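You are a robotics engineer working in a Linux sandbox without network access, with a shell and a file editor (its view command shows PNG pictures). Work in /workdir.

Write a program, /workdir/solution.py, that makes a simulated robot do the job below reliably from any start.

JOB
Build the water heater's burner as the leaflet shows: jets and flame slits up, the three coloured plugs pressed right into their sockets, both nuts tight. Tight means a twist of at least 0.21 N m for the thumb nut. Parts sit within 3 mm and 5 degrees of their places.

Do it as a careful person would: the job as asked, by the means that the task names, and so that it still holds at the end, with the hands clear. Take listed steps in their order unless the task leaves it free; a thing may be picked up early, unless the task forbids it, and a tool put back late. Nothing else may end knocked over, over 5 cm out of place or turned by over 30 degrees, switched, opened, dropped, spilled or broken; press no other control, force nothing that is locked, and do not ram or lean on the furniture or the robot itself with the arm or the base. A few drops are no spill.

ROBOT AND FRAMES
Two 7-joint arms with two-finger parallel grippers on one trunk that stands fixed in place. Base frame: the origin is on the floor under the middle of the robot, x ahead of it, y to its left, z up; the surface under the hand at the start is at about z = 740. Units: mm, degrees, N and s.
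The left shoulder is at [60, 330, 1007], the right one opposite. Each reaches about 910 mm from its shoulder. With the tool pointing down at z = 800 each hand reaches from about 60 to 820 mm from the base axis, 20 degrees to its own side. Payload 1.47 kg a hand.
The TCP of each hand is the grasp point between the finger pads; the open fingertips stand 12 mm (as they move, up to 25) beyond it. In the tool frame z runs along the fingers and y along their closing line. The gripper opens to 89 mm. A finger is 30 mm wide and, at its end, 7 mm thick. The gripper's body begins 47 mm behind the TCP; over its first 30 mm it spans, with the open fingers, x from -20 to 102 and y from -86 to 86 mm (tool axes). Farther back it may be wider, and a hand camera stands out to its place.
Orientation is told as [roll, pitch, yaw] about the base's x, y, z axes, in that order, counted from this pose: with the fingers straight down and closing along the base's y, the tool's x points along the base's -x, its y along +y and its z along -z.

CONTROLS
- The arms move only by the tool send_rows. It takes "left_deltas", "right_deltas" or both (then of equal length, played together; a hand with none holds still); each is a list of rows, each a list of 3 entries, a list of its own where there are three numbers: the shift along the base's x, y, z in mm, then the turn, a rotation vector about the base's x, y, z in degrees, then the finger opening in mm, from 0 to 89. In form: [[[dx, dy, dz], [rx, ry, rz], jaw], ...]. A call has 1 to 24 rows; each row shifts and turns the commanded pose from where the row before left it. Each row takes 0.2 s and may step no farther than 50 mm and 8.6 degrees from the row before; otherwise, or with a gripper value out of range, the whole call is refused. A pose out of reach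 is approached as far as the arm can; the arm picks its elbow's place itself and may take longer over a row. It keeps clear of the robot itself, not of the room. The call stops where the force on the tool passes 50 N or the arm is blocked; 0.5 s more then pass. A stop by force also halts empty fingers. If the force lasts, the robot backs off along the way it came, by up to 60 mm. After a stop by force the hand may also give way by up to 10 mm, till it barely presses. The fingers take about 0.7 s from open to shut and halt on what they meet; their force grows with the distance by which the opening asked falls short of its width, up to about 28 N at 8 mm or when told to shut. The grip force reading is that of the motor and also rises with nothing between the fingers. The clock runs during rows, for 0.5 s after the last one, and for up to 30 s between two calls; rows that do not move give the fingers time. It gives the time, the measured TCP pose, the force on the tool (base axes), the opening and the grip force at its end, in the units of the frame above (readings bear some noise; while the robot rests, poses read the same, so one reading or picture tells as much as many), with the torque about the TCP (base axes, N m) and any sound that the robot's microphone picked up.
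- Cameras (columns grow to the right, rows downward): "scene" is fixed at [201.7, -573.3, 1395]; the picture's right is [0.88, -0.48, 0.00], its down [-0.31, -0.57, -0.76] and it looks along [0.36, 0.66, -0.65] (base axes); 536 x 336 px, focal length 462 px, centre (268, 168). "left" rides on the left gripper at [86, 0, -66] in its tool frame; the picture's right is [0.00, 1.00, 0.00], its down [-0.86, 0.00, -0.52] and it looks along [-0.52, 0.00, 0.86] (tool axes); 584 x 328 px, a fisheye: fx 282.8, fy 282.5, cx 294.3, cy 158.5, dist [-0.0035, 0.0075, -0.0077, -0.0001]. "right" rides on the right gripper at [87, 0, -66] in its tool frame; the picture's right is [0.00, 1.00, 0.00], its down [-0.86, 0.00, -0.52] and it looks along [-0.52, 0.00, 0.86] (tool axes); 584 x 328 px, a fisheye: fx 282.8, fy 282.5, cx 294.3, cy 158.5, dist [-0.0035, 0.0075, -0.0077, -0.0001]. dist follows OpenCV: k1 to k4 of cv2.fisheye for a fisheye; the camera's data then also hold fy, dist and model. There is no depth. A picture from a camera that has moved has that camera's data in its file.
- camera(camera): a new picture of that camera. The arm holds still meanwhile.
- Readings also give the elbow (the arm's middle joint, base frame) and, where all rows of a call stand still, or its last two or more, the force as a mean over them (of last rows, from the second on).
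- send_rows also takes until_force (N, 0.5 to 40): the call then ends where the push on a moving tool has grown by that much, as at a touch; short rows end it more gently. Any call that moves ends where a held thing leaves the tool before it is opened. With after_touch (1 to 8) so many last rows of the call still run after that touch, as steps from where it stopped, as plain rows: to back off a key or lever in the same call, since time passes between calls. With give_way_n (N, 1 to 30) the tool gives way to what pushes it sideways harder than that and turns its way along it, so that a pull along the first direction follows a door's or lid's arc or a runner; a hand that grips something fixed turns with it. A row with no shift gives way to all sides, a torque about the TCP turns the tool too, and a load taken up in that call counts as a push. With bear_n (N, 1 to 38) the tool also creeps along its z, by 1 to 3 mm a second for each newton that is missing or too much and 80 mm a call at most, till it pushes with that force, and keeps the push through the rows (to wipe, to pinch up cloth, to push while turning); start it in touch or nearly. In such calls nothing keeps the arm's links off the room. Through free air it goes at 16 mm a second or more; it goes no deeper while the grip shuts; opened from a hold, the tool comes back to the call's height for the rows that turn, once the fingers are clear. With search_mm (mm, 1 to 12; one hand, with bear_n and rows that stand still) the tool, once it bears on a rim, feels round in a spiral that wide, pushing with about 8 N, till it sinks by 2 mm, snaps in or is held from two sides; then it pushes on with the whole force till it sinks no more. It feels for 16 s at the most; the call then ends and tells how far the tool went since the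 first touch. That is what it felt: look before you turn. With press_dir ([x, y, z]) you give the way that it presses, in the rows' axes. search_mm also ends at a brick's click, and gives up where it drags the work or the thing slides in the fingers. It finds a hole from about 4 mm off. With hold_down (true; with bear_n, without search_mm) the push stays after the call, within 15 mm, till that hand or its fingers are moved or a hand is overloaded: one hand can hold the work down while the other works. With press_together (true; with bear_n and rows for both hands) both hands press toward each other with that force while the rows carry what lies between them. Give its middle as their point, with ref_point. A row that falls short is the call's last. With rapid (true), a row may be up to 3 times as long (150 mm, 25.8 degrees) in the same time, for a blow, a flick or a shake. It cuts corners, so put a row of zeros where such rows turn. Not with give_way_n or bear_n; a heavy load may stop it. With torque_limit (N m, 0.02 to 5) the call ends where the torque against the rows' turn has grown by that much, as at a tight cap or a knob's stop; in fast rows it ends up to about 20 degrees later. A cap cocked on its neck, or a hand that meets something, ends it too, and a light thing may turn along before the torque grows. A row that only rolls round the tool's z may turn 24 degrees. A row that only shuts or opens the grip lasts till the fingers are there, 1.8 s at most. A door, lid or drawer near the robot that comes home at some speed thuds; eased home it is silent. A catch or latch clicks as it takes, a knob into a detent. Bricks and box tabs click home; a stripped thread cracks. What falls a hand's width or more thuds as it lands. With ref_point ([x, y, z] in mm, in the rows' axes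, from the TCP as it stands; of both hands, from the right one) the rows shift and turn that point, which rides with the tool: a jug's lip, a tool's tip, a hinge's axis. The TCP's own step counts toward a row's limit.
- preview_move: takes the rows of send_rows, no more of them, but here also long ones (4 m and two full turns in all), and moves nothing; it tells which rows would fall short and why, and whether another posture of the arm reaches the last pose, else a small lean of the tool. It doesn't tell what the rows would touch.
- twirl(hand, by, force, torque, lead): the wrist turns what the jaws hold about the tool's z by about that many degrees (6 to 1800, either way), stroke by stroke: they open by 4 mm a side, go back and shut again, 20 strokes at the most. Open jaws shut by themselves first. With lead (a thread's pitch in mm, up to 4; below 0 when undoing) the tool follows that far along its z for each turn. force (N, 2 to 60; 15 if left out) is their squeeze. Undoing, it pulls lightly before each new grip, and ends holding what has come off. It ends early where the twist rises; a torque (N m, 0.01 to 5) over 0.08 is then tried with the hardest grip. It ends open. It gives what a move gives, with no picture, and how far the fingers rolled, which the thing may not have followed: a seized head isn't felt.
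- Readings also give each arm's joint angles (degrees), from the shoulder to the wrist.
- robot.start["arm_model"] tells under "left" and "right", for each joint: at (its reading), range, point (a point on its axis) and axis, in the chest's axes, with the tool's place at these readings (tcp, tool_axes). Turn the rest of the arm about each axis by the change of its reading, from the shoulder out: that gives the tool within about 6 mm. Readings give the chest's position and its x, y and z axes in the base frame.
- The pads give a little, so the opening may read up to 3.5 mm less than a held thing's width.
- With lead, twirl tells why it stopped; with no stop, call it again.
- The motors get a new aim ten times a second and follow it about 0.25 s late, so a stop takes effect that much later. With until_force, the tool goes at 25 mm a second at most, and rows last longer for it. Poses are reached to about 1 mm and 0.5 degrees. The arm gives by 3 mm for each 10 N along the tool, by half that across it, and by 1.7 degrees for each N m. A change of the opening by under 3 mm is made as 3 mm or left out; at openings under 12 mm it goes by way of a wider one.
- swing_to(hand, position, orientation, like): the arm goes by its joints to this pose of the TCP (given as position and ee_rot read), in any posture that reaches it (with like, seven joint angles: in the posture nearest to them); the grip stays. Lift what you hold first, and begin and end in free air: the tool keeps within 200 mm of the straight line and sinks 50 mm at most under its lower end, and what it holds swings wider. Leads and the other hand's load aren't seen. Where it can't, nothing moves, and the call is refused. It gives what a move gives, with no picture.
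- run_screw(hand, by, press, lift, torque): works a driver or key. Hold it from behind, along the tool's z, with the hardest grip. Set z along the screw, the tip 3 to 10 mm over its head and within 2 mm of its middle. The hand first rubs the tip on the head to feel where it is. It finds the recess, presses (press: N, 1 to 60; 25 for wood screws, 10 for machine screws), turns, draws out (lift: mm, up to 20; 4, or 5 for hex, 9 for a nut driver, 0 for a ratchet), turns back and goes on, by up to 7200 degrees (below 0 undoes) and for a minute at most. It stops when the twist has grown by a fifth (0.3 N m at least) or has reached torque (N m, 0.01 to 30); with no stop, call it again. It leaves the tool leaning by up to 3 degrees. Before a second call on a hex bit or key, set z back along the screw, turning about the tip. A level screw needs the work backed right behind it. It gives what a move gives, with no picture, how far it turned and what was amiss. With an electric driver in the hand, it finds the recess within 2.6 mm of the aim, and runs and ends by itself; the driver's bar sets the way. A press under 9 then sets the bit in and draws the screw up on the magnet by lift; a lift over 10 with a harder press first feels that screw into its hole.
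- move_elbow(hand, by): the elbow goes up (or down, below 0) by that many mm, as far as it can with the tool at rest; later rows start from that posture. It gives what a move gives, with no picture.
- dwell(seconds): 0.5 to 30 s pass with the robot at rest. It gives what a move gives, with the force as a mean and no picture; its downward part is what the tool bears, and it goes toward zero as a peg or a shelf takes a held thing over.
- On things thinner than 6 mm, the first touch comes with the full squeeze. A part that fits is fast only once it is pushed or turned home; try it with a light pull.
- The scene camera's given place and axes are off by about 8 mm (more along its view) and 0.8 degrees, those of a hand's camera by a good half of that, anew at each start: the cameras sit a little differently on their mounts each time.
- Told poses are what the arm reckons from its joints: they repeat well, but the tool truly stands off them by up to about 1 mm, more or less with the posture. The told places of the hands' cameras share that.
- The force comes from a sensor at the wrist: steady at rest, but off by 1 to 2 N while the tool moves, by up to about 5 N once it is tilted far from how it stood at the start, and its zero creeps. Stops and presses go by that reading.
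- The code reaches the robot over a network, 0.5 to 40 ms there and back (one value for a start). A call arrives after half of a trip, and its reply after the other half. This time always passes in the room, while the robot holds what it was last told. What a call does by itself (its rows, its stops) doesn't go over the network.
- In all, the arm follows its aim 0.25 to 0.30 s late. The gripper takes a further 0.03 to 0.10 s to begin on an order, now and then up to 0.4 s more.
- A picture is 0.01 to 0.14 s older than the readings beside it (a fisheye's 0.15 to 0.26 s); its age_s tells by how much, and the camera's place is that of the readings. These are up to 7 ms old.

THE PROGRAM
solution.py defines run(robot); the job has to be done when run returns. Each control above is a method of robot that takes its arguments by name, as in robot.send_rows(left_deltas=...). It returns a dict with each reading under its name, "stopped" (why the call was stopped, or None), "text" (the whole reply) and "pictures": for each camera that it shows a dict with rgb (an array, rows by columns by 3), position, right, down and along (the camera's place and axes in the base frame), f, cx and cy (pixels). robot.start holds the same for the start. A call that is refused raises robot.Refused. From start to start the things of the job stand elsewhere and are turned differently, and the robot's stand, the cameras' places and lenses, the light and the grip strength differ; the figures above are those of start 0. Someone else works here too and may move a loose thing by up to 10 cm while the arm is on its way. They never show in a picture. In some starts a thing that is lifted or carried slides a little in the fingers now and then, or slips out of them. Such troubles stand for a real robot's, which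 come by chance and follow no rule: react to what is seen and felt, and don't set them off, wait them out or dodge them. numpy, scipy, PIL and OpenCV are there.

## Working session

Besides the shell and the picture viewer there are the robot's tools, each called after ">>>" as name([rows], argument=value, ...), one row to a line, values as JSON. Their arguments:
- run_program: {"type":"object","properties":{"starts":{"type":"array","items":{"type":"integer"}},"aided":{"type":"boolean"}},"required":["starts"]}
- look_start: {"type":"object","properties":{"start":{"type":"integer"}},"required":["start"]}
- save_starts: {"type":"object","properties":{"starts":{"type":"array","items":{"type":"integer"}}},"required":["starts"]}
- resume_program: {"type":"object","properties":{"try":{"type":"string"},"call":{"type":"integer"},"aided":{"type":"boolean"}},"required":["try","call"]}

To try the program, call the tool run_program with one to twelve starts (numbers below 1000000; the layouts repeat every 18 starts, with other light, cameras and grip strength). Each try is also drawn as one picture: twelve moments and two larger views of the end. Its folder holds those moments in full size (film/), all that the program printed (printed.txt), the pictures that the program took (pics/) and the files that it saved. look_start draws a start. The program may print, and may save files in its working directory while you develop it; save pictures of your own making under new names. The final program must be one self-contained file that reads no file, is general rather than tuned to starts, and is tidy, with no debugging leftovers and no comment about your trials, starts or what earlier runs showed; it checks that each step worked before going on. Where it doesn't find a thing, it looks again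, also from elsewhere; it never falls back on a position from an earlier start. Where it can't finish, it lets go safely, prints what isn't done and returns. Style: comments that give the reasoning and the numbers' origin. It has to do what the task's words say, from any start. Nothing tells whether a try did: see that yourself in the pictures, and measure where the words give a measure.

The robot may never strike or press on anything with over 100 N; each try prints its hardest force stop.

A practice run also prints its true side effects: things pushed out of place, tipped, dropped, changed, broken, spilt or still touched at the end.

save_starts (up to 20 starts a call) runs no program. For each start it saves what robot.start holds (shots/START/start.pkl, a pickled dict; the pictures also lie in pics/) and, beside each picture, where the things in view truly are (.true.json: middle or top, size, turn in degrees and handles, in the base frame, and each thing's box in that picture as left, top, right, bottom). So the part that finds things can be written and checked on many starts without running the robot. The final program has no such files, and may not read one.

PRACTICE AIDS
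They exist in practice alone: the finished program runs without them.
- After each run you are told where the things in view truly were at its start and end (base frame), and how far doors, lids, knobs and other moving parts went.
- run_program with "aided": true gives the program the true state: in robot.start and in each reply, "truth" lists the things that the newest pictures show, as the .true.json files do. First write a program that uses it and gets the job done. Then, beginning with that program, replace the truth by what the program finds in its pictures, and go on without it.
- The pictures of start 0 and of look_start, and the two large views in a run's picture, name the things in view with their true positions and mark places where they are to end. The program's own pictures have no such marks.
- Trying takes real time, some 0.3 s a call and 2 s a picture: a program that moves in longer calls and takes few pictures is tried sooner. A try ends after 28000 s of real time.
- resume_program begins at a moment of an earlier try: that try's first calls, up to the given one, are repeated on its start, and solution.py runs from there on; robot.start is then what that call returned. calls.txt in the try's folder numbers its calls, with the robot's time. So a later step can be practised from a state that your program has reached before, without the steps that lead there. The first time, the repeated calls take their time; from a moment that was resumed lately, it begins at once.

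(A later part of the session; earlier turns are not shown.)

```bash
cd /workdir && cat src/d_find.py src/e_map.py
```

```text
# ---------------------------------------------------------------------------------------------
# Finding things: outlines and colours are matched in a plan view, then checked in the pictures.
# ---------------------------------------------------------------------------------------------

# Middle and spread of each colour's tint (see View.tint), measured on the parts.
COLOURS = {"brass": ((0.35, -0.8, -0.2), (0.2, 0.25, 0.8)), "red": ((1.0, -0.13, -0.4), (0.3, 0.2, 0.6)),
           "blue": ((-0.27, 0.47, -0.4), (0.2, 0.17, 0.5)), "white": ((0.14, -0.1, 0.3), (0.09, 0.08, 0.3)),
           "dark": ((0.11, -0.05, -0.85), (0.1, 0.1, 0.4)), "table": ((0, 0, 0), (0.08, 0.06, 0.7)),
           "steel": ((0.16, -0.11, -0.4), (0.08, 0.06, 0.9)), "wood": ((0.33, -0.41, -0.1), (0.1, 0.12, 0.5)),
           "sky": ((-0.45, 0.38, -0.35), (0.2, 0.15, 0.5))}


def likeness(tint, colour):
    middle, spread = COLOURS[colour]
    return np.exp(-0.5 * np.sum(((tint - middle) / spread) ** 2, -1))


class Kind:
    """A sort of thing. `rests` are the ways it can lie, each a pose over its spot on the table and
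    the height of the outline that it shows from above; it is laid down in the first. `paint` gives points of known colour;
    `yaws` is the range of turns in which it looks different."""

    def __init__(self, name, shape, rests, paint, yaws=(0, 180)):
        self.name, self.shape, self.rests, self.paint, self.yaws = name, shape, rests, paint, yaws


def dots(a, b, count=9):
    return np.linspace(a, b, count)


def plug_kind(colour):
    paint = {colour: dots((0, 0, 4), (0, 0, 18)), "brass": dots((0, 0, -12), (0, 0, -4)),
             "table": box((0,), (-10, 10), (-14, -8, 30, 36, 42))}
    # It lies on its body, or tipped by 13 degrees over the body's shoulder, on the end of its tip.
    rests = [(shift(5.5) @ turn(1, 90 + tip) @ shift(-BODY, 0, -20.5), BODY + tip / 10) for tip in (0, 13)]
    return Kind(colour, PLUGS[colour], rests, paint, (0, 360))


LEAFLETS = Kind("leaflet", BOARD, [(shift(), 1)], {
    "white": dots((-205, 4, 6), (205, 4, 6), 40),
    "table": np.r_[dots((-200, -8, 0), (200, -8, 0)), box((-228, -218, 218, 228), (0, 4), (0,))]}, (-105, -75))
FRAMES = Kind("frame", FRAME, [(shift(), 49)], {
    colour: circle(x, SOCKET_Y, SOCKET_TOP, 8, 8) for colour, (x, _) in SOCKETS.items()}, (0, 360))
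MANIFOLDS = Kind("manifold", MANIFOLD, [(shift(), 18)], {"brass": dots((-90, 0, 18), (90, 0, 18), 40)})
BARS = Kind("bar", BAR, [(shift(), 55), (shift(z=8), 63)], {"steel": box(range(-50, 51, 5), (-4, 4), (55,))})
STRAPS = Kind("strap", STRAP, [(shift(), 9), (shift(z=12), 21)], {"dark": dots((-105, 0, 9), (105, 0, 9), 40)})
NUTS = Kind("nut", NUT, [(shift(), 14)], {"brass": circle(0, 0, 14, 9)}, (0, 1))
BLOCKS = Kind("block", Shape([box((-58, 58), (-20, 20), (0, 23))]), [(shift(), 23)],
              {"wood": box(range(-50, 51, 10), (-14, 14), (23,))})
RACKS = Kind("rack", Shape([box((-48, 48), (-40, 40), (0, 8))] + [box(xs, (-40, 40), (8, 22)) for xs in (
    (-48, -41), (-27, -7), (7, 27), (41, 48))]), [(shift(), 22)], {"wood": box((-17, 17), range(-35, 36, 7), (22,))})
RESTS = Kind("rest", Shape([box((-72, 72), (-8, 8), (0, 3))] + [box((s * 72, s * 88), (-20, 20), (0, 12)) for s in (-1, 1)]),
             [(shift(), 7)], {"wood": np.r_[dots((-65, 0, 3), (65, 0, 3)), box((-80, 80), (-15, 0, 15), (12,))]})
HOUSINGS = Kind("housing", Shape([rod(0, 0, 0, 106, 29)]), [(shift(), 106)], {"sky": circle(0, 0, 106, 22)}, (0, 1))
PLUG_KINDS = {colour: plug_kind(colour) for colour in SOCKETS}

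CELL = 2.0  # of a plan view; a pixel covers 1.5 mm from the survey's height
TOP = np.array([[320, -620], [960, 620]])  # the stretch of table that the hands reach


def plan_view(views, height, colours, area):
    """What the views agree on at one height: layers of edge direction and of each colour."""
    grid = np.stack(np.meshgrid(*map(np.arange, *area, (CELL, CELL)), [height], indexing="ij"), -1)[:, :, 0]
    layers = np.zeros(grid.shape[:2] + (2 + len(colours),), np.float32)
    total = np.full(grid.shape[:2], 0.02, np.float32)
    for view in views:
        eye = view.pose[:3, 3]
        reach = (eye[2] - height) * 1.3
        patch = tuple(slice(*np.clip((eye[i] + np.array([-reach, reach]) - area[0][i]) // CELL, 0, None).astype(int))
                      for i in (0, 1))
        if min(grid[patch].shape) < 3:
            continue
        pixels = view.project(grid[patch])
        # Steep views count most: they look past the neighbours.
        weight = view.covers(pixels) * np.exp(-3 * (norm(grid[patch][..., :2] - eye[:2]) / reach) ** 2)
        tone = sample(view.tone, pixels)
        gx, gy = np.gradient(tone, axis=(0, 1))
        xx, yy, xy = np.sum(gx * gx, -1), np.sum(gy * gy, -1), np.sum(gx * gy, -1)
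        tint = view.tint(255 * tone ** 2)
        strength = xx + yy + Edges.STEP ** 2
        layers[patch] += weight[..., None] * np.dstack(
            [(xx - yy) / strength, 2 * xy / strength] + [likeness(tint, colour) for colour in colours])
        total[patch] += weight
    return layers / total[..., None]


def likely_spots(kind, rest, level, views, area, count):
    """The best places of a thing in the plan view, as (score, pose)."""
    radius = norm(apply(rest, kind.shape.corners)[:, :2]).max()
    coarse = 1 if radius < 70 else 2  # big things need less detail
    layers = plan_view(views, TABLE + level, list(kind.paint), area)
    layers = cv2.blur(layers, (2 * coarse - 1,) * 2)[::coarse, ::coarse]
    cell, half = CELL * coarse, int(radius / CELL / coarse) + 2
    index = kind.shape.shown(apply(inv(rest), [0, 0, 5000]))
    index = index[abs(apply(rest, kind.shape.points[index])[:, 2] - level) < 8]
    best = np.full(layers.shape[:2], -1, np.float32)
    yaws = np.zeros_like(best)
    for yaw in np.arange(*kind.yaws, min(np.degrees(1.5 * cell / radius), 10)):
        pose = turn(2, yaw) @ rest
        tx, ty = (kind.shape.tangents[index] @ pose[:2, :3].T).T
        share = kind.shape.lengths[index] / np.sum(kind.shape.lengths[index] * (tx ** 2 + ty ** 2))
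        marks = [(kind.shape.points[index], share * value) for value in (ty ** 2 - tx ** 2, -2 * tx * ty)]
        marks += [(points, 0.7 / len(points) / len(kind.paint)) for points in kind.paint.values()]
        score = 0
        for layer, (points, value) in enumerate(marks):
            kernel = np.zeros((2 * half + 1,) * 2, np.float32)
            np.add.at(kernel, tuple((apply(pose, points)[:, :2] / cell + half).round().astype(int).T), value)
            score = score + cv2.filter2D(layers[..., layer], -1, kernel, borderType=cv2.BORDER_CONSTANT)
        yaws[score > best], best = yaw, np.maximum(best, score)
    peaks = np.argwhere(best == cv2.dilate(best, np.ones((9, 9), np.uint8)))
    peaks = peaks[np.argsort(-best[tuple(peaks.T)])[:count]]
    return [(best[i, j], shift(*(area[0] + cell * np.array([i, j])), TABLE) @ turn(2, yaws[i, j]) @ rest)
            for i, j in peaks]


def nearest(views, pose, count):
    return sorted(views, key=lambda view: norm(view.pose[:3, 3] - pose[:3, 3])
                  + 1000 * ~view.covers(view.project(pose[:3, 3])))[:count]


class Thing:
    def __init__(self, shape, pose, kind=None):
        self.shape, self.pose, self.kind = shape, pose, kind

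    def footprint(self):
        return cv2.convexHull(apply(self.pose, self.shape.corners)[:, :2].astype(np.float32))

    def overlaps(self, other):
        """Whether the two would have to stand in the same place."""
        a, b = self.footprint(), other.footprint()
        return cv2.intersectConvexConvex(a, b)[0] > 0.25 * min(cv2.contourArea(a), cv2.contourArea(b))


def colour_match(kind, pose, views):
    """How well the pictures show all of a thing's colours where they should be (0 to 1)."""
    product = 1.0
    for colour, points in kind.paint.items():
        pixels = [view.project(apply(pose, points)) for view in views]
        alike = [likeness(view.tint(sample(view.rgb, at[None])[0]), colour) * view.covers(at)
                 for view, at in zip(views, pixels)]
        product *= np.percentile(alike, 70, axis=0).mean()  # some views are blocked or dazzled
    return product ** (1 / len(kind.paint))


def find(kind, count, views, known=(), area=TOP):
    """Up to `count` things of a kind that are not among the known ones, the surest first."""
    tried = []
    for rest, level in kind.rests:
        spots = [(score, pose) for score, pose in likely_spots(kind, rest, level, views, area, 30 * count)
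                 if not any(Thing(kind.shape, pose).overlaps(other) for other in known)]
        for score, pose in spots[:2 * count + 3]:
            close = nearest(views, pose, 5)
            pose, match = fit(kind.shape, pose, close, widths=(3, 2, 1.3, 1))
            # From afar a part on its stand is hard to tell from one on the table, and is the likelier.
            belief = score * match * colour_match(kind, pose, close) * (1.3 if apply(rest, kind.shape.corners)[:, 2].min() > 4 else 1)
            tried.append((belief, Thing(kind.shape, pose, kind)))
    found = []
    for belief, thing in sorted(tried, key=lambda entry: -entry[0]):
        if belief > 0.2 and not any(thing.overlaps(other) for other in found):
            found.append(thing)
    return found[:count]


def spot_of(thing):
    """A lying thing's spot on the table: its pose with the way that it rests taken out."""
    spots = [thing.pose @ inv(rest) for rest, _ in thing.kind.rests]
    return min(spots, key=lambda spot: abs(spot[2, 3] - TABLE) + 50 * norm(spot[2, :2]) + 50 * (spot[2, 2] < 0))


def look_closely(thing, views, others):
    """Fits a lying thing that may have rolled or tipped a little; returns its pose and the match."""
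    spot = spot_of(thing)
    guesses = [spot @ shift(x, y) @ rest for rest, _ in thing.kind.rests for x in (0, -4, 4) for y in (0, -4, 4, -8, 8)]
    fits = [fit(thing.shape, guess, views, (3, 3, 0.7, 0, 0, 4), others=others, widths=(4, 2, 1.3, 1)) for guess in guesses]
    # Bare metal mirrors its surroundings, so colour only has a say.
    return max(((pose, match * (1 + colour_match(thing.kind, pose, views)) / 2) for pose, match in fits), key=lambda result: result[1])


# ---------------------------------------------------------------------------------------------
# Everything else on the table, as boxes to keep clear of.
# ---------------------------------------------------------------------------------------------

GRID, TALLEST = 3.0, 180.0  # the map's cell; apart from the leaflets, nothing is taller than the cruet's handle
COLUMNS = np.stack(np.meshgrid(*map(np.arange, *TOP, (GRID, GRID)), [TABLE], indexing="ij"), -1)[:, :, 0]
PARTS = {STRAPS: 1, MANIFOLDS: 1, NUTS: 2, BARS: 6, **dict.fromkeys(PLUG_KINDS.values(), 1)}
# What a raised part hides of its stand: a bar's share of its rack, and the strap's rest.
STANDS = {BARS: Shape([box((-40, 40), (-17, 17), (0, 22))]), STRAPS: RESTS.shape}


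def backdrop(view, leaflets):
    """Mask of the pixels that show the bare table or a leaflet's paper."""
    red, blue, light = np.moveaxis(view.tint(255 * view.tone ** 2), -1, 0)
    # Grey things are at least 0.15 warmer than the table, the blue filter housings 0.5 colder.
    mask = (red - blue < 0.09) & (red - blue > -0.25) & (abs(red + blue) < 0.15) & (light > -0.8)
    board = np.zeros(mask.shape, np.uint8)
    for leaflet in leaflets:
        face = np.linspace(dots((-208, 0, 1), (208, 0, 1), 30), dots((-208, 150, 265), (208, 150, 265), 30), 30)
        rim = np.r_[face[0], face[:, -1], face[-1, ::-1], face[::-1, 0]]
        if apply(inv(leaflet.pose), view.pose[:3, 3]) @ [0, -267, 150] > 0:  # seen from its front
            cv2.fillPoly(board, [view.project(apply(leaflet.pose, rim)).round().astype(np.int32)], 1)
    return (mask | (board > 0) & (abs(red - blue - 0.2) < 0.15) & (light > -0.4)) & view.free


def clutter(views, known):
    """Boxes round whatever hides the table and is not a known thing.

    A point is free if two cameras look through it at the backdrop; the rest counts as solid."""
    masks = [backdrop(view, [t for t in known if t.kind is LEAFLETS]) for view in views]

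    def solid(points):
        votes = 0
        for view, mask in zip(views, masks):
            column, row = np.clip(view.project(points).round(), 0, view.size - 1).astype(int).T
            votes = votes + mask[row, column]
        return votes < 2

    taken = solid(COLUMNS.reshape(-1, 3) + [0, 0, 3 * GRID]).reshape(COLUMNS.shape[:2]).astype(np.uint8)
    for thing in known:
        rim = ((thing.footprint()[:, 0] - TOP[0]) / GRID).round().astype(np.int32)[:, ::-1].copy()
        cv2.fillConvexPoly(taken, rim, 0)
        cv2.polylines(taken, [rim], True, 0, 7)  # and the shadow at its foot
    cells = np.argwhere(cv2.morphologyEx(taken, cv2.MORPH_OPEN, np.ones((4, 4), np.uint8)))
    points = COLUMNS[tuple(cells.T)]
    heights = np.max([level * solid(points + [0, 0, level]) for level in np.arange(TALLEST, 0, -3 * GRID)], 0)
    tiles = (cells // 15) @ [1000, 1]
    boxes = []
    for tile in np.unique(tiles):
        low, high = points[tiles == tile].min(0) - GRID, points[tiles == tile].max(0) + GRID
        top = TABLE + np.percentile(heights[tiles == tile], 80) + 3 * GRID
        boxes.append(box((low[0], high[0]), (low[1], high[1]), (TABLE, top)))
    return [Thing(Shape(boxes, step=200.0), shift())] if boxes else []


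def find_leaflets(views):
    leaflets = find(LEAFLETS, 3, views, area=TOP + [[250, -330], [50, 330]])
    for leaflet in leaflets:
        leaflet.shape = LEAFLET
    return leaflets


def take_stock(views, known, missing):
    """Everything on the table: the known things, the parts that were found, and the things to keep clear of."""
    things = list(known)
    for kind, count in [(HOUSINGS, 3), *missing.items(), (BLOCKS, 1)]:
        things += find(kind, count, views, things) if count else []
    parts = things[len(known):]
    for kind, count in ((RACKS, 2), (RESTS, 1)):
        things += find(kind, count, views, [t for t in things if t not in parts or t.kind not in STANDS])
    for thing in parts:
        if thing.kind in STANDS and thing.pose[2, 3] > TABLE + 4:
            things.append(Thing(STANDS[thing.kind], shift(z=TABLE - thing.pose[2, 3]) @ thing.pose))
    return things + clutter(views, things)
```

```bash
cd /workdir && cat src/f_arm.py src/g_plan.py
```

```text
# ---------------------------------------------------------------------------------------------
# The arms.
# ---------------------------------------------------------------------------------------------

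# The links at zero joint angles, as robot.start["arm_model"] gives them.
UPPER, FORE, WRIST = np.array([[52.5, 0, 293], [-77.5, 0, 342.5], [-76, 0, 247]])
OPEN = 89.0


class Mishap(Exception):
    """A try at a step has gone wrong."""


def shoulder(side):
    return np.array([60.0, 330.0 * side, 1007.0])


def posture(tool, side):
    """The easiest posture that reaches a pose, as (strain, last joint's angle, wrist, elbow), or None.

    The last joint's angle is tried in steps; the other six follow from it in closed form."""
    q7 = np.arange(-168, 169, 2.0)
    r6 = (tool @ turn(2, -q7 - 180))[:, :3, :3]
    wrist = tool[:3, 3] - r6 @ WRIST
    reach = np.einsum("nji,nj->ni", r6, wrist - shoulder(side))
    length, apart = norm(reach), norm(wrist - shoulder(-side))
    bend = (length ** 2 - UPPER @ UPPER - FORE @ FORE) / (2 * norm(UPPER) * norm(FORE))
    q4 = np.degrees(np.arccos(np.clip(bend, -1, 1))) + heading(UPPER[::-2]) - heading(FORE[::-2])
    span = turn(1, -q4)[:, :3, :3] @ UPPER + FORE
    sine = -reach[:, 1] / span[:, 0]
    q5 = np.degrees(np.arcsin(np.clip(sine, -1, 1)))
    q6 = np.degrees(np.arctan2(span[:, 0] * np.cos(np.radians(q5)), span[:, 2])
                    - np.arctan2(reach[:, 0], reach[:, 2]))
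    q6 = (q6 + 140) % 360 - 140
    r4 = r6 @ (turn(1, -q6) @ turn(2, -q5))[:, :3, :3]
    swivel = np.degrees(np.arcsin(r4[:, 2, 1]))
    # The arm is straight at 649 mm; the wrist is singular at q6 = 0; the last joint ends at 175; within
    # 250 mm of the other shoulder the wrist meets the other arm. The strain rises steeply toward these.
    good = (length < 648) & (length > 250) & (abs(sine) < 1) & (q6 > 12) & (q6 < 165) & (abs(swivel) < 35) & (apart > 250)
    comfort = (swivel / 15) ** 2 + (q5 / 80) ** 2
    strain = (comfort + np.interp(length, (600, 640, 648), (0, 2, 12)) + np.interp(abs(q7), (140, 156, 166), (0, 1.6, 12))
              + np.interp(q6, (12, 16, 30), (8, 1.4, 0)) + np.interp(apart, (250, 290, 330), (12, 2, 0)))
    best = np.argmin(np.where(good, comfort + length / 20, np.inf))
    if not good[best] or abs(q7[best]) > 166:
        return None
    return strain[best], q7[best], wrist[best], wrist[best] - r4[best] @ FORE


def lean_and_yaw(tool):
    """An orientation as a yaw about the vertical, followed by the least lean (a rotation vector)."""
    axis = np.cross([0, 0, -1.0], tool[:3, 2])
    lean = axis / (norm(axis) + 1e-12) * heading([-tool[2, 2], norm(axis)])
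    return lean, heading((nudge(np.r_[0, 0, 0, -lean]) @ tool @ DOWN)[:3, 0])


def line(start, goal, side, step=40.0):
    """Poses along a straight line, in steps that fit into rows.

    The last joint cannot pass the yaw at which the camera points to the shoulder, so a wide
    turn goes the way round that avoids it."""
    (lean0, yaw0), (lean1, yaw1) = lean_and_yaw(start), lean_and_yaw(goal)
    sweep = (yaw1 - yaw0 + 180) % 360 - 180
    if abs(sweep) > 12:
        bearing0, bearing1 = (heading(apply(t, [0, 0, -WRIST[2]]) - shoulder(side)) for t in (start, goal))
        sweep = bearing1 + (yaw1 - bearing1) % 360 - bearing0 - (yaw0 - bearing0) % 360
    way = goal[:3, 3] - start[:3, 3]
    count = max(1, int(np.ceil(max(norm(way) / step, (norm(lean1 - lean0) + abs(sweep)) / 7))))
    return [nudge(np.r_[start[:3, 3] + t * way, lean0 + t * (lean1 - lean0)]) @ turn(2, yaw0 + t * sweep) @ DOWN
            for t in np.arange(1, count + 1) / count]


class Arm:
    def __init__(self, robot, name):
        self.robot, self.name, self.side = robot, name, 1 if name == "left" else -1
        self.camera = Camera()
        self.jaw = OPEN
        self.held = self.taken = None  # the part in the fingers, in tool axes: as last seen and as taken
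        self.heard = ""
        self.read(robot.start)
        self.unloaded = self.force  # the force reading in free air

    def read(self, reply):
        self.tool = shift(*reply[self.name + "_position"])
        self.tool[:3, :3] = Rotation.from_euler("xyz", reply[self.name + "_ee_rot"], degrees=True).as_matrix()
        self.tool = self.tool @ DOWN
        self.force = np.array(reply[self.name + "_ft_force"], float)
        self.width = reply[self.name + "_grip_width"]
        self.joints = np.array(reply[self.name + "_joint angles"], float)
        self.stopped = reply["stopped"] or ("out of reach" if "out of reach" in reply["text"] else None)
        self.heard += "".join(line for line in reply["text"].split("\n") if line.startswith("heard"))

    def follow(self, poses, **options):
        """Sends rows through the poses. They count from the measured pose, so no error adds up."""
        for first in range(0, len(poses), 24):
            batch = poses[first:first + 24]
            rows = [[(b[:3, 3] - a[:3, 3]).tolist(), rotvec(b @ inv(a)).tolist(), float(self.jaw)]
                    for a, b in zip([self.tool] + batch, batch)]
            self.read(self.robot.send_rows(**{self.name + "_deltas": rows}, **options))
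            if self.stopped:
                break
        return not self.stopped

    def go(self, goal, step=40.0, **options):
        return self.follow(line(self.tool, goal, self.side, step), **options)

    def rest(self, rows=2, **options):
        return self.follow([self.tool] * rows, **options)

    def settle(self, goal):
        """Gets closer to a pose than one move does. The arm ignores steps under a millimetre, so each
        correction goes by way of a point 3 mm higher; half of each error is chance and is left alone."""
        for _ in range(5):
            error = (self.tool - goal)[:2, 3]
            if norm(error) < 0.35:
                break
            self.follow([shift(*error * min(0.5, 0.4 / norm(error)), z) @ goal for z in (3, 1.5, 0)])

    def press(self, newtons):
        """Pushes straight down with a force, and gives way to what pushes sideways. With no force it
        takes a push back, so that the arm does not spring when the fingers let go."""
        for _ in range(8):
            excess = self.force - self.unloaded - [0, 0, newtons]
            if norm(excess) < 3:
                break
            # The arm gives by 0.3 mm a newton along the tool and by half of that across; the pads add to it.
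            way = 0.18 * (excess + self.tool[:3, 2] * (self.tool[:3, 2] @ excess))
            self.follow([shift(*share * way) @ self.tool for share in (1 / 3, 2 / 3, 1, 1)])

    def roll_to(self, angle):
        """Turns the last joint to an angle; the left arm's counts the other way round."""
        sweep = self.side * (self.joints[6] - angle)
        self.follow([self.tool @ turn(2, a) for a in np.linspace(0, sweep, int(abs(sweep) / 8) + 2)[1:]])

    def grip(self, opening):
        self.jaw = opening
        self.rest(3)

    def unwind(self, goal):
        """Move by move the shoulder's first and third joints wind against each other, toward their ends.
        This swings the arm to a pose near its shoulder, in the plain posture that it has there."""
        plain = [-self.side * float(heading(goal[:3, 3] - shoulder(self.side))), -35, 0, 127, 0, 89, 0]
        if abs(self.joints - plain)[[0, 2]].max() > 30 or max(gap(self.tool, goal)) > 6:
            angles = Rotation.from_matrix((goal @ DOWN)[:3, :3]).as_euler("xyz", degrees=True)
            try:
                self.read(self.robot.swing_to(hand=self.name, position=goal[:3, 3].tolist(),
                                              orientation=angles.tolist(), like=plain))
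            except self.robot.Refused as refusal:
                raise Mishap("the arm cannot be drawn back") from refusal

    def twirl(self, by):
        """Turns a nut on its stud (M6, 1 mm a turn); returns by how much, and whether it came tight.
        The task asks for 0.21 N m; 0.3 leaves room for the error of the reading."""
        reply = self.robot.twirl(hand=self.name, by=by, force=20, torque=0.3, lead=float(np.sign(by)))
        self.read(reply)
        return abs(reply["fingers rolled"]), "rose to the torque" in reply["text"]

    def look(self):
        self.rest(1)  # a picture is up to 0.26 s old, so the hand has to be still for that long
        self.unloaded = self.force
        picture = self.robot.camera(camera=self.name)["pictures"][self.name]
        return View(picture, self.camera, self.tool, self.width)


# ---------------------------------------------------------------------------------------------
# Planning: clearance, grasps, and ways through the air.
# ---------------------------------------------------------------------------------------------

# The hand behind the fingers, in tool axes: body, motor, camera on its bracket, and wrist.
HAND = np.array([np.r_[box((-22, 34), (-52, 52), (-47,)), box((-38, 38), (-52, 52), (-160,))],
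                 box((-58, -30), (-20, 20), (-122, -82)),
                 [(x, y, z) for x, z in ((98, -63), (113, -86), (84, -102), (69, -81)) for y in (-17, 17)],
                 [(x, y, z) for x, z in ((75, -88), (84, -100), (34, -128), (34, -112)) for y in (-10, 10)],
                 box((-40, 40), (-40, 40), (-290, -160))])
HAND_AXES = np.array([(1, 0, 0), (0, 1, 0), (0, 0, 1), (0, 1, 1), (0, -1, 1), (4, 0, 3), (-3, 0, 4), (-7, 0, 1)], float)
CUBE = box(*[(-45, 45)] * 3)  # a piece of the forearm
MARGINS = np.array([0, 0, 1, 2] * 2 + [4] * len(HAND) + [10] * 3)  # the farther from the fingertips, the less sure
ROOMY = 12.0  # more clearance than this is no better
UP = np.array([0.0, 0.0, 1.0])


def separation(solids, axes, way, things):
    """For each convex solid, its least distance from the things as it moves along `way`.

    Convex solids are at least as far apart as the gap between their shadows on any axis."""
    least = np.full(len(solids), 2 * ROOMY)
    ends = np.concatenate([solids, solids + way], 1)
    low, high = ends.min((0, 1)) - 2 * ROOMY, ends.max((0, 1)) + 2 * ROOMY
    for thing in things:
        corners, own = apply(thing.pose, thing.shape.corners), thing.pose[:3, :3].T
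        if (corners.min(0) < high).all() and (corners.max(0) > low).all():
            crossed = np.cross(np.r_[axes[:3], [UP]][:, None], np.r_[own, axes[:3]]).reshape(-1, 3)
            tried = np.r_[axes, thing.shape.axes @ own, crossed[norm(crossed) > 0.05]]
            tried /= norm(tried)[:, None]
            a, b, first = ends @ tried.T, corners @ tried.T, thing.shape.first_corner
            gaps = np.maximum(a.min(1)[:, None] - np.maximum.reduceat(b, first),
                              np.minimum.reduceat(b, first) - a.max(1)[:, None])
            least = np.minimum(least, gaps.max(2).min(1))
    return least


def clearance(tool, side, opening, things, way=np.zeros(3)):
    """How much room the arm has at a pose and along a way from it, and its posture (None if out of reach)."""
    reached = posture(tool, side)
    if reached is None:
        return -np.inf, None
    wrist, elbow = reached[2:]
    forearm = [CUBE @ tool[:3, :3].T + wrist + share * (elbow - wrist) for share in (0, 0.25, 0.5)]
    solids = np.r_[apply(tool, np.r_[finger_solids(opening), HAND]), forearm]
    room = solids[..., 2].min(1) - TABLE
    room[(MARGINS == 0) & (room > 0.7)] = ROOMY  # the table's height is well known: fingertips may come close
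    room = np.minimum(room, separation(solids, HAND_AXES @ tool[:3, :3].T, way, things))
    return min((room - MARGINS).min(), ROOMY), reached


def pinch(width, low, top, along=0.0, yaw=0.0, pitch=0.0, roll=0.0):
    """The tool's pose for a part that lies along x on z = 0. The fingers reach down to `low`; what
    they have below `top` is centred `along` the part, counted toward the camera."""
    tool = turn(0, roll) @ turn(1, pitch) @ DOWN
    tip = fingertip(width)
    pads = apply(tool, box(np.arange(-15, 16, 2), (0,), np.arange(tip, tip - 40, -2)))
    lift = low - pads[:, 2].min()
    x, y, _ = pads[pads[:, 2] + lift < top].mean(0)
    return turn(2, yaw) @ shift(-along - x, -y, lift) @ tool


class Grasp:
    """A way to hold a part. `tool` is the tool's pose in the part's axes and `level` the same for
    laying the part down. `fits` is whether it can be put into the burner like this."""

    def __init__(self, tool, width, cost, fits=False, level=None, slack=8.0):
        self.tool, self.width, self.cost, self.fits = tool, width, cost, fits
        self.level = tool if level is None else level
        self.opening = width + slack


def across(width, low, top, alongs, cost=0.0, rolls=(0,)):
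    """Grasps across a long part; the first of `alongs` is the best. A roll about the part's length
    takes it by a diagonal, which reaches farther; that is undone to lay it down."""
    return [Grasp(pinch(width, low, top, along, yaw, pitch, roll), width,
                  cost + abs(along - alongs[0]) / 20 + abs(pitch) / 12 + abs(roll) / 15, not roll,
                  pinch(width, max(low, 1.5), top, along, yaw, pitch))
            for along in alongs for pitch in PITCHES for yaw in (0, 180) for roll in rolls]


def plug_grasps(colour):
    """A lying plug has to be stood up, so a grasp that fits leans over its tip by 40 degrees or more;
    with the camera on the upper side it also shows the pin."""
    back = inv(PLUG_KINDS[colour].rests[0][0])
    grasps = []
    for yaw, pitch, along in itertools.product((0, 180), range(-60, 61, 10), (0, -4, 4)):
        tool = back @ shift(-2) @ pinch(2 * BODY, 1.2, 13, along, yaw, pitch)
        lean = np.degrees(np.arccos(-tool[2, 2]))  # from upright, once the plug stands
        cost = abs(along) / 4 + (abs(lean - 40) / 20 + (yaw > 0) if lean < 52 else abs(pitch) / 20)
        grasps.append(Grasp(tool, 2 * BODY, cost, lean < 52))
    return grasps


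def prying_grasps(colour, count=20000):
    """For a plug in a tight place, many more grasps: a little askew on its body, on its pin or
    its tip alone, or end to end. Each reaches as deep past the plug's axis as the table allows."""
    lying = PLUG_KINDS[colour].rests[0][0]
    pin, _, tip = (np.ptp(solid[:, 0]) for solid in PLUGS[colour].solids)
    grasps = []
    for n, (a, b, c, d, e) in enumerate(2 * qmc.Halton(5, scramble=False).random(count) - 1):
        # Width, point on the plug's axis, point on the pads, yaw, roll, shift to one finger, and cost.
        width, along, spot, yaw, roll, aside, cost = [
            (2 * BODY, 10 + 8 * a, 12 * e, 12 * d, 13 * c, 0, 1), (2 * BODY, 10 + 8 * a, 12 * e, 0, 13 * c, 1.5 * d, 1),
            (pin, -12 + a, 12 * e, 0, 13 * c, 0, 4), (tip, 40 + 3 * a, 12 * e, 0, 13 * c, 0, 3 + 6 / tip),
            (60, 15.4, 12 * e, 90, 0, 2 * d, 4)][n % 7 % 5]
        tool = (shift(*apply(lying, [0, 0, along])) @ turn(2, yaw + 180 * (n // 7 % 2)) @ turn(0, roll) @ turn(1, 50 * b)
                @ DOWN @ shift(-spot, aside, -fingertip(width)))
        bite = (apply(tool, [finger_solids(width), finger_solids(width + 6)])[..., 2].min() - 1) / -tool[2, 2]
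        tool = inv(lying) @ tool @ shift(z=bite)
        body = apply(inv(tool), PLUGS[colour].solids[1])[:, 0]
        if bite > 2.5 and (width >= 2 * BODY or max(body.min(), -body.max()) > 16):  # a grasp on a thin end misses the body
            grasps.append(Grasp(tool, width, cost + 20 / min(bite, 15 - abs(spot)) ** 2 + abs(b) + abs(d), slack=6))
    return grasps


PITCHES = (0, -15, 15, -30, 30, -45, 45)
# The manifold and the strap are taken off centre, so that the camera sees one end. Fingertips go
# 12 mm down a bar, where they still fit between two, and stay above the underside of strap and nuts.
GRASPS = {MANIFOLDS: (across(18, 6, 18, (15, 0, 30, -15, 45, -30, -45)) + across(18, 10, 18, (15, 0, 30), 1)
                      + across(19, 8, 18, (0, 20, -20), 1, (-8, 8)) + across(24, 6, 18, (0,), 3, (-20, 20))),
          BARS: across(12, 42, 55, (0, 10, -10, 20, -20, 30, -30)),
          STRAPS: across(22, 1.5, 9, (40, 20, 0)) + across(24, -0.5, 10, (0, 30, -30), 3, (-25, -18, 18, 25)),
          NUTS: [Grasp(pinch(28, 3, 14, 0, yaw, pitch), 28, abs(pitch) / 12, pitch == 0)
                 for yaw in range(0, 360, 15) for pitch in PITCHES],
          **{kind: plug_grasps(colour) for colour, kind in PLUG_KINDS.items()}}
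LIFT = 50.0  # how far the hand comes and goes straight


def lift_way(tool):
    """The way up along which the fingers slide off a part."""
    way = UP - tool[2, 1] * tool[:3, 1]
    return LIFT * way / norm(way)


def stance_cost(tool, side, opening, things):
    """What speaks against coming down to a pose with the fingers this far open; inf if it cannot be.
    As a last resort the margins may be used up."""
    way = lift_way(tool)
    room, reached = clearance(tool, side, opening, things, way)
    lifted = posture(shift(*way) @ tool, side) if room > -2 else None
    if lifted is None:
        return np.inf
    return 8 / max(room, 1) + 6 * max(1 - room, 0) + (reached[0] + lifted[0]) / 2


def view_cost(tool, side, opening, things):
    """What speaks against stopping at a pose for a picture."""
    room, reached = clearance(tool, side, opening, things)
    return ROOMY - room + reached[0] if reached else np.inf


def options(grasps, poses, things, misses):
    """All (cost, side, grasp, pose) with which a part at one of the poses can be held, the best first.
    `misses` are the (side, tool) that have gone wrong; whatever is like one of them costs more."""

    def cost(side, grasp, tool):
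        alike = sum(side == hand and max(gap(tool, missed)) < 30 for hand, missed in misses)
        return grasp.cost + 3 * alike + stance_cost(tool, side, grasp.opening, things)

    tried = ((cost(side, grasp, pose @ grasp.tool), side, grasp, pose) for grasp in grasps for pose in poses for side in (1, -1))
    return sorted((option for option in tried if option[0] < np.inf), key=lambda option: option[0])


def free_spots(thing, things):
    """Poses in which a part can be laid down in the open: the roomiest and nearest first."""
    solid = np.zeros(COLUMNS.shape[:2], np.uint8)
    for other in things:
        for corners in other.shape.solids:
            cells = ((apply(other.pose, corners)[:, 1::-1] - TOP[0, ::-1]) / GRID).astype(np.int32)
            cv2.fillConvexPoly(solid, cv2.convexHull(cells), 1)
    room = GRID * cv2.distanceTransform(1 - solid, cv2.DIST_L2, 5)
    spots = []
    for x, y, yaw in itertools.product(range(360, 741, 30), range(-330, 331, 30), range(0, 360, 30)):
        pose = shift(x, y, TABLE) @ turn(2, yaw) @ thing.kind.rests[0][0]
        cells = ((apply(pose, thing.shape.points[::5])[:, :2] - TOP[0]) / GRID).astype(int)
        if cells[:, 0].min() > 5 and room[tuple(cells.T)].min() > 15:
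            spots.append((min(room[tuple(cells.T)].min(), 60) - gap(pose, thing.pose)[0] / 25, pose))
    return [pose for _, pose in sorted(spots, key=lambda spot: -spot[0])]


def plan_move(thing, targets, things, grasps, misses):
    """How to take a part toward one of its target poses: (side, grasp, where to put it, whether that is
    a target), or None. Where no one grasp suits both ends, it is first laid down somewhere handier."""
    picks = options(grasps, [thing.pose], things, misses)
    if thing.kind.name in SOCKETS and (not picks or picks[0][0] > 5):
        picks = options(grasps + prying_grasps(thing.kind.name), [thing.pose], things, misses)
    places = options([grasp for grasp in grasps if grasp.fits], targets, things, misses)
    direct = [(cost + more, side, grasp, target, True) for cost, side, grasp, _ in picks
              for more, other_side, other, target in places if other is grasp and other_side == side]
    best = min(direct, key=lambda plan: plan[0], default=(np.inf,))
    detour = 6  # what a second handling is worth
    if picks and places and best[0] > picks[0][0] + places[0][0] + detour:
        second = {(side, grasp): cost for cost, side, grasp, _ in places[::-1]}
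        second = sorted(second.items(), key=lambda item: item[1])[:6]
        for spot in free_spots(thing, things)[:450:3]:
            first, side, grasp = min(((cost + stance_cost(spot @ grasp.level, side, grasp.opening, things), side, grasp)
                                      for cost, side, grasp, _ in picks[:4]), key=lambda option: option[0])
            if first + second[0][1] + detour < best[0]:
                again = min(cost + stance_cost(spot @ other.tool, hand, other.opening, things)
                            for (hand, other), cost in second)
                best = min(best, (first + again + detour, side, grasp, spot, False), key=lambda plan: plan[0])
    return best[1:] if best[0] < np.inf else None


def passable(poses, side, opening, things, load, least):
    """Whether the arm can follow the poses, with room for itself and its load (corners in tool axes)."""
    last = None
    for pose, following in zip(poses, poses[1:] + poses[-1:]):
        way = following[:3, 3] - pose[:3, 3]
        room, reached = clearance(pose, side, opening, things, way)
        if room < least or (last and abs(reached[1] - last[1]) > 60):
            return False
        if load is not None and separation(apply(pose, load)[None], pose[:3, :3].T, way, things)[0] < 2 * least:
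            return False
        last = reached
    return True


def plan_way(start, goal, side, opening, things, load=None):
    """Poses from start to goal: up, across and down, as low as is roomy. Where the far reach or a
    leaflet is in the way, the hand draws back toward the middle of its reach as it rises."""
    middle = np.array([450.0, 150.0 * side, 0.0])
    lowest = max(min(start[2, 3], goal[2, 3]), TABLE + 110)  # above the bars, wherever they have been put

    def leaving(pose, height, share):
        rise = max(height - pose[2, 3], 0)
        straight = next((z for z in np.arange(rise, 0, -15) if posture(shift(z=z + 10) @ pose, side)), 0)
        return [pose, shift(z=straight) @ pose, shift(*share * (middle - pose[:3, 3])[:2], rise) @ pose]

    def legs(corners):
        return [pose for a, b in zip(corners, corners[1:]) if max(gap(a, b)) > 0.1 for pose in line(a, b, side)]

    for rise, share in sorted(itertools.product(range(0, 241, 30), (0, 0.15, 0.3, 0.6, 1)), key=lambda t: t[0] + 200 * t[1]):
        out, back = (leaving(pose, lowest + rise, share) for pose in (start, goal))
        if (passable(out, side, opening, things, load, -1) and passable(back, side, opening, things, load, -1)
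                and passable([out[2]] + legs([out[2], back[2]]), side, opening, things, load, 7)):
            return legs(out + back[::-1])
    return None
```

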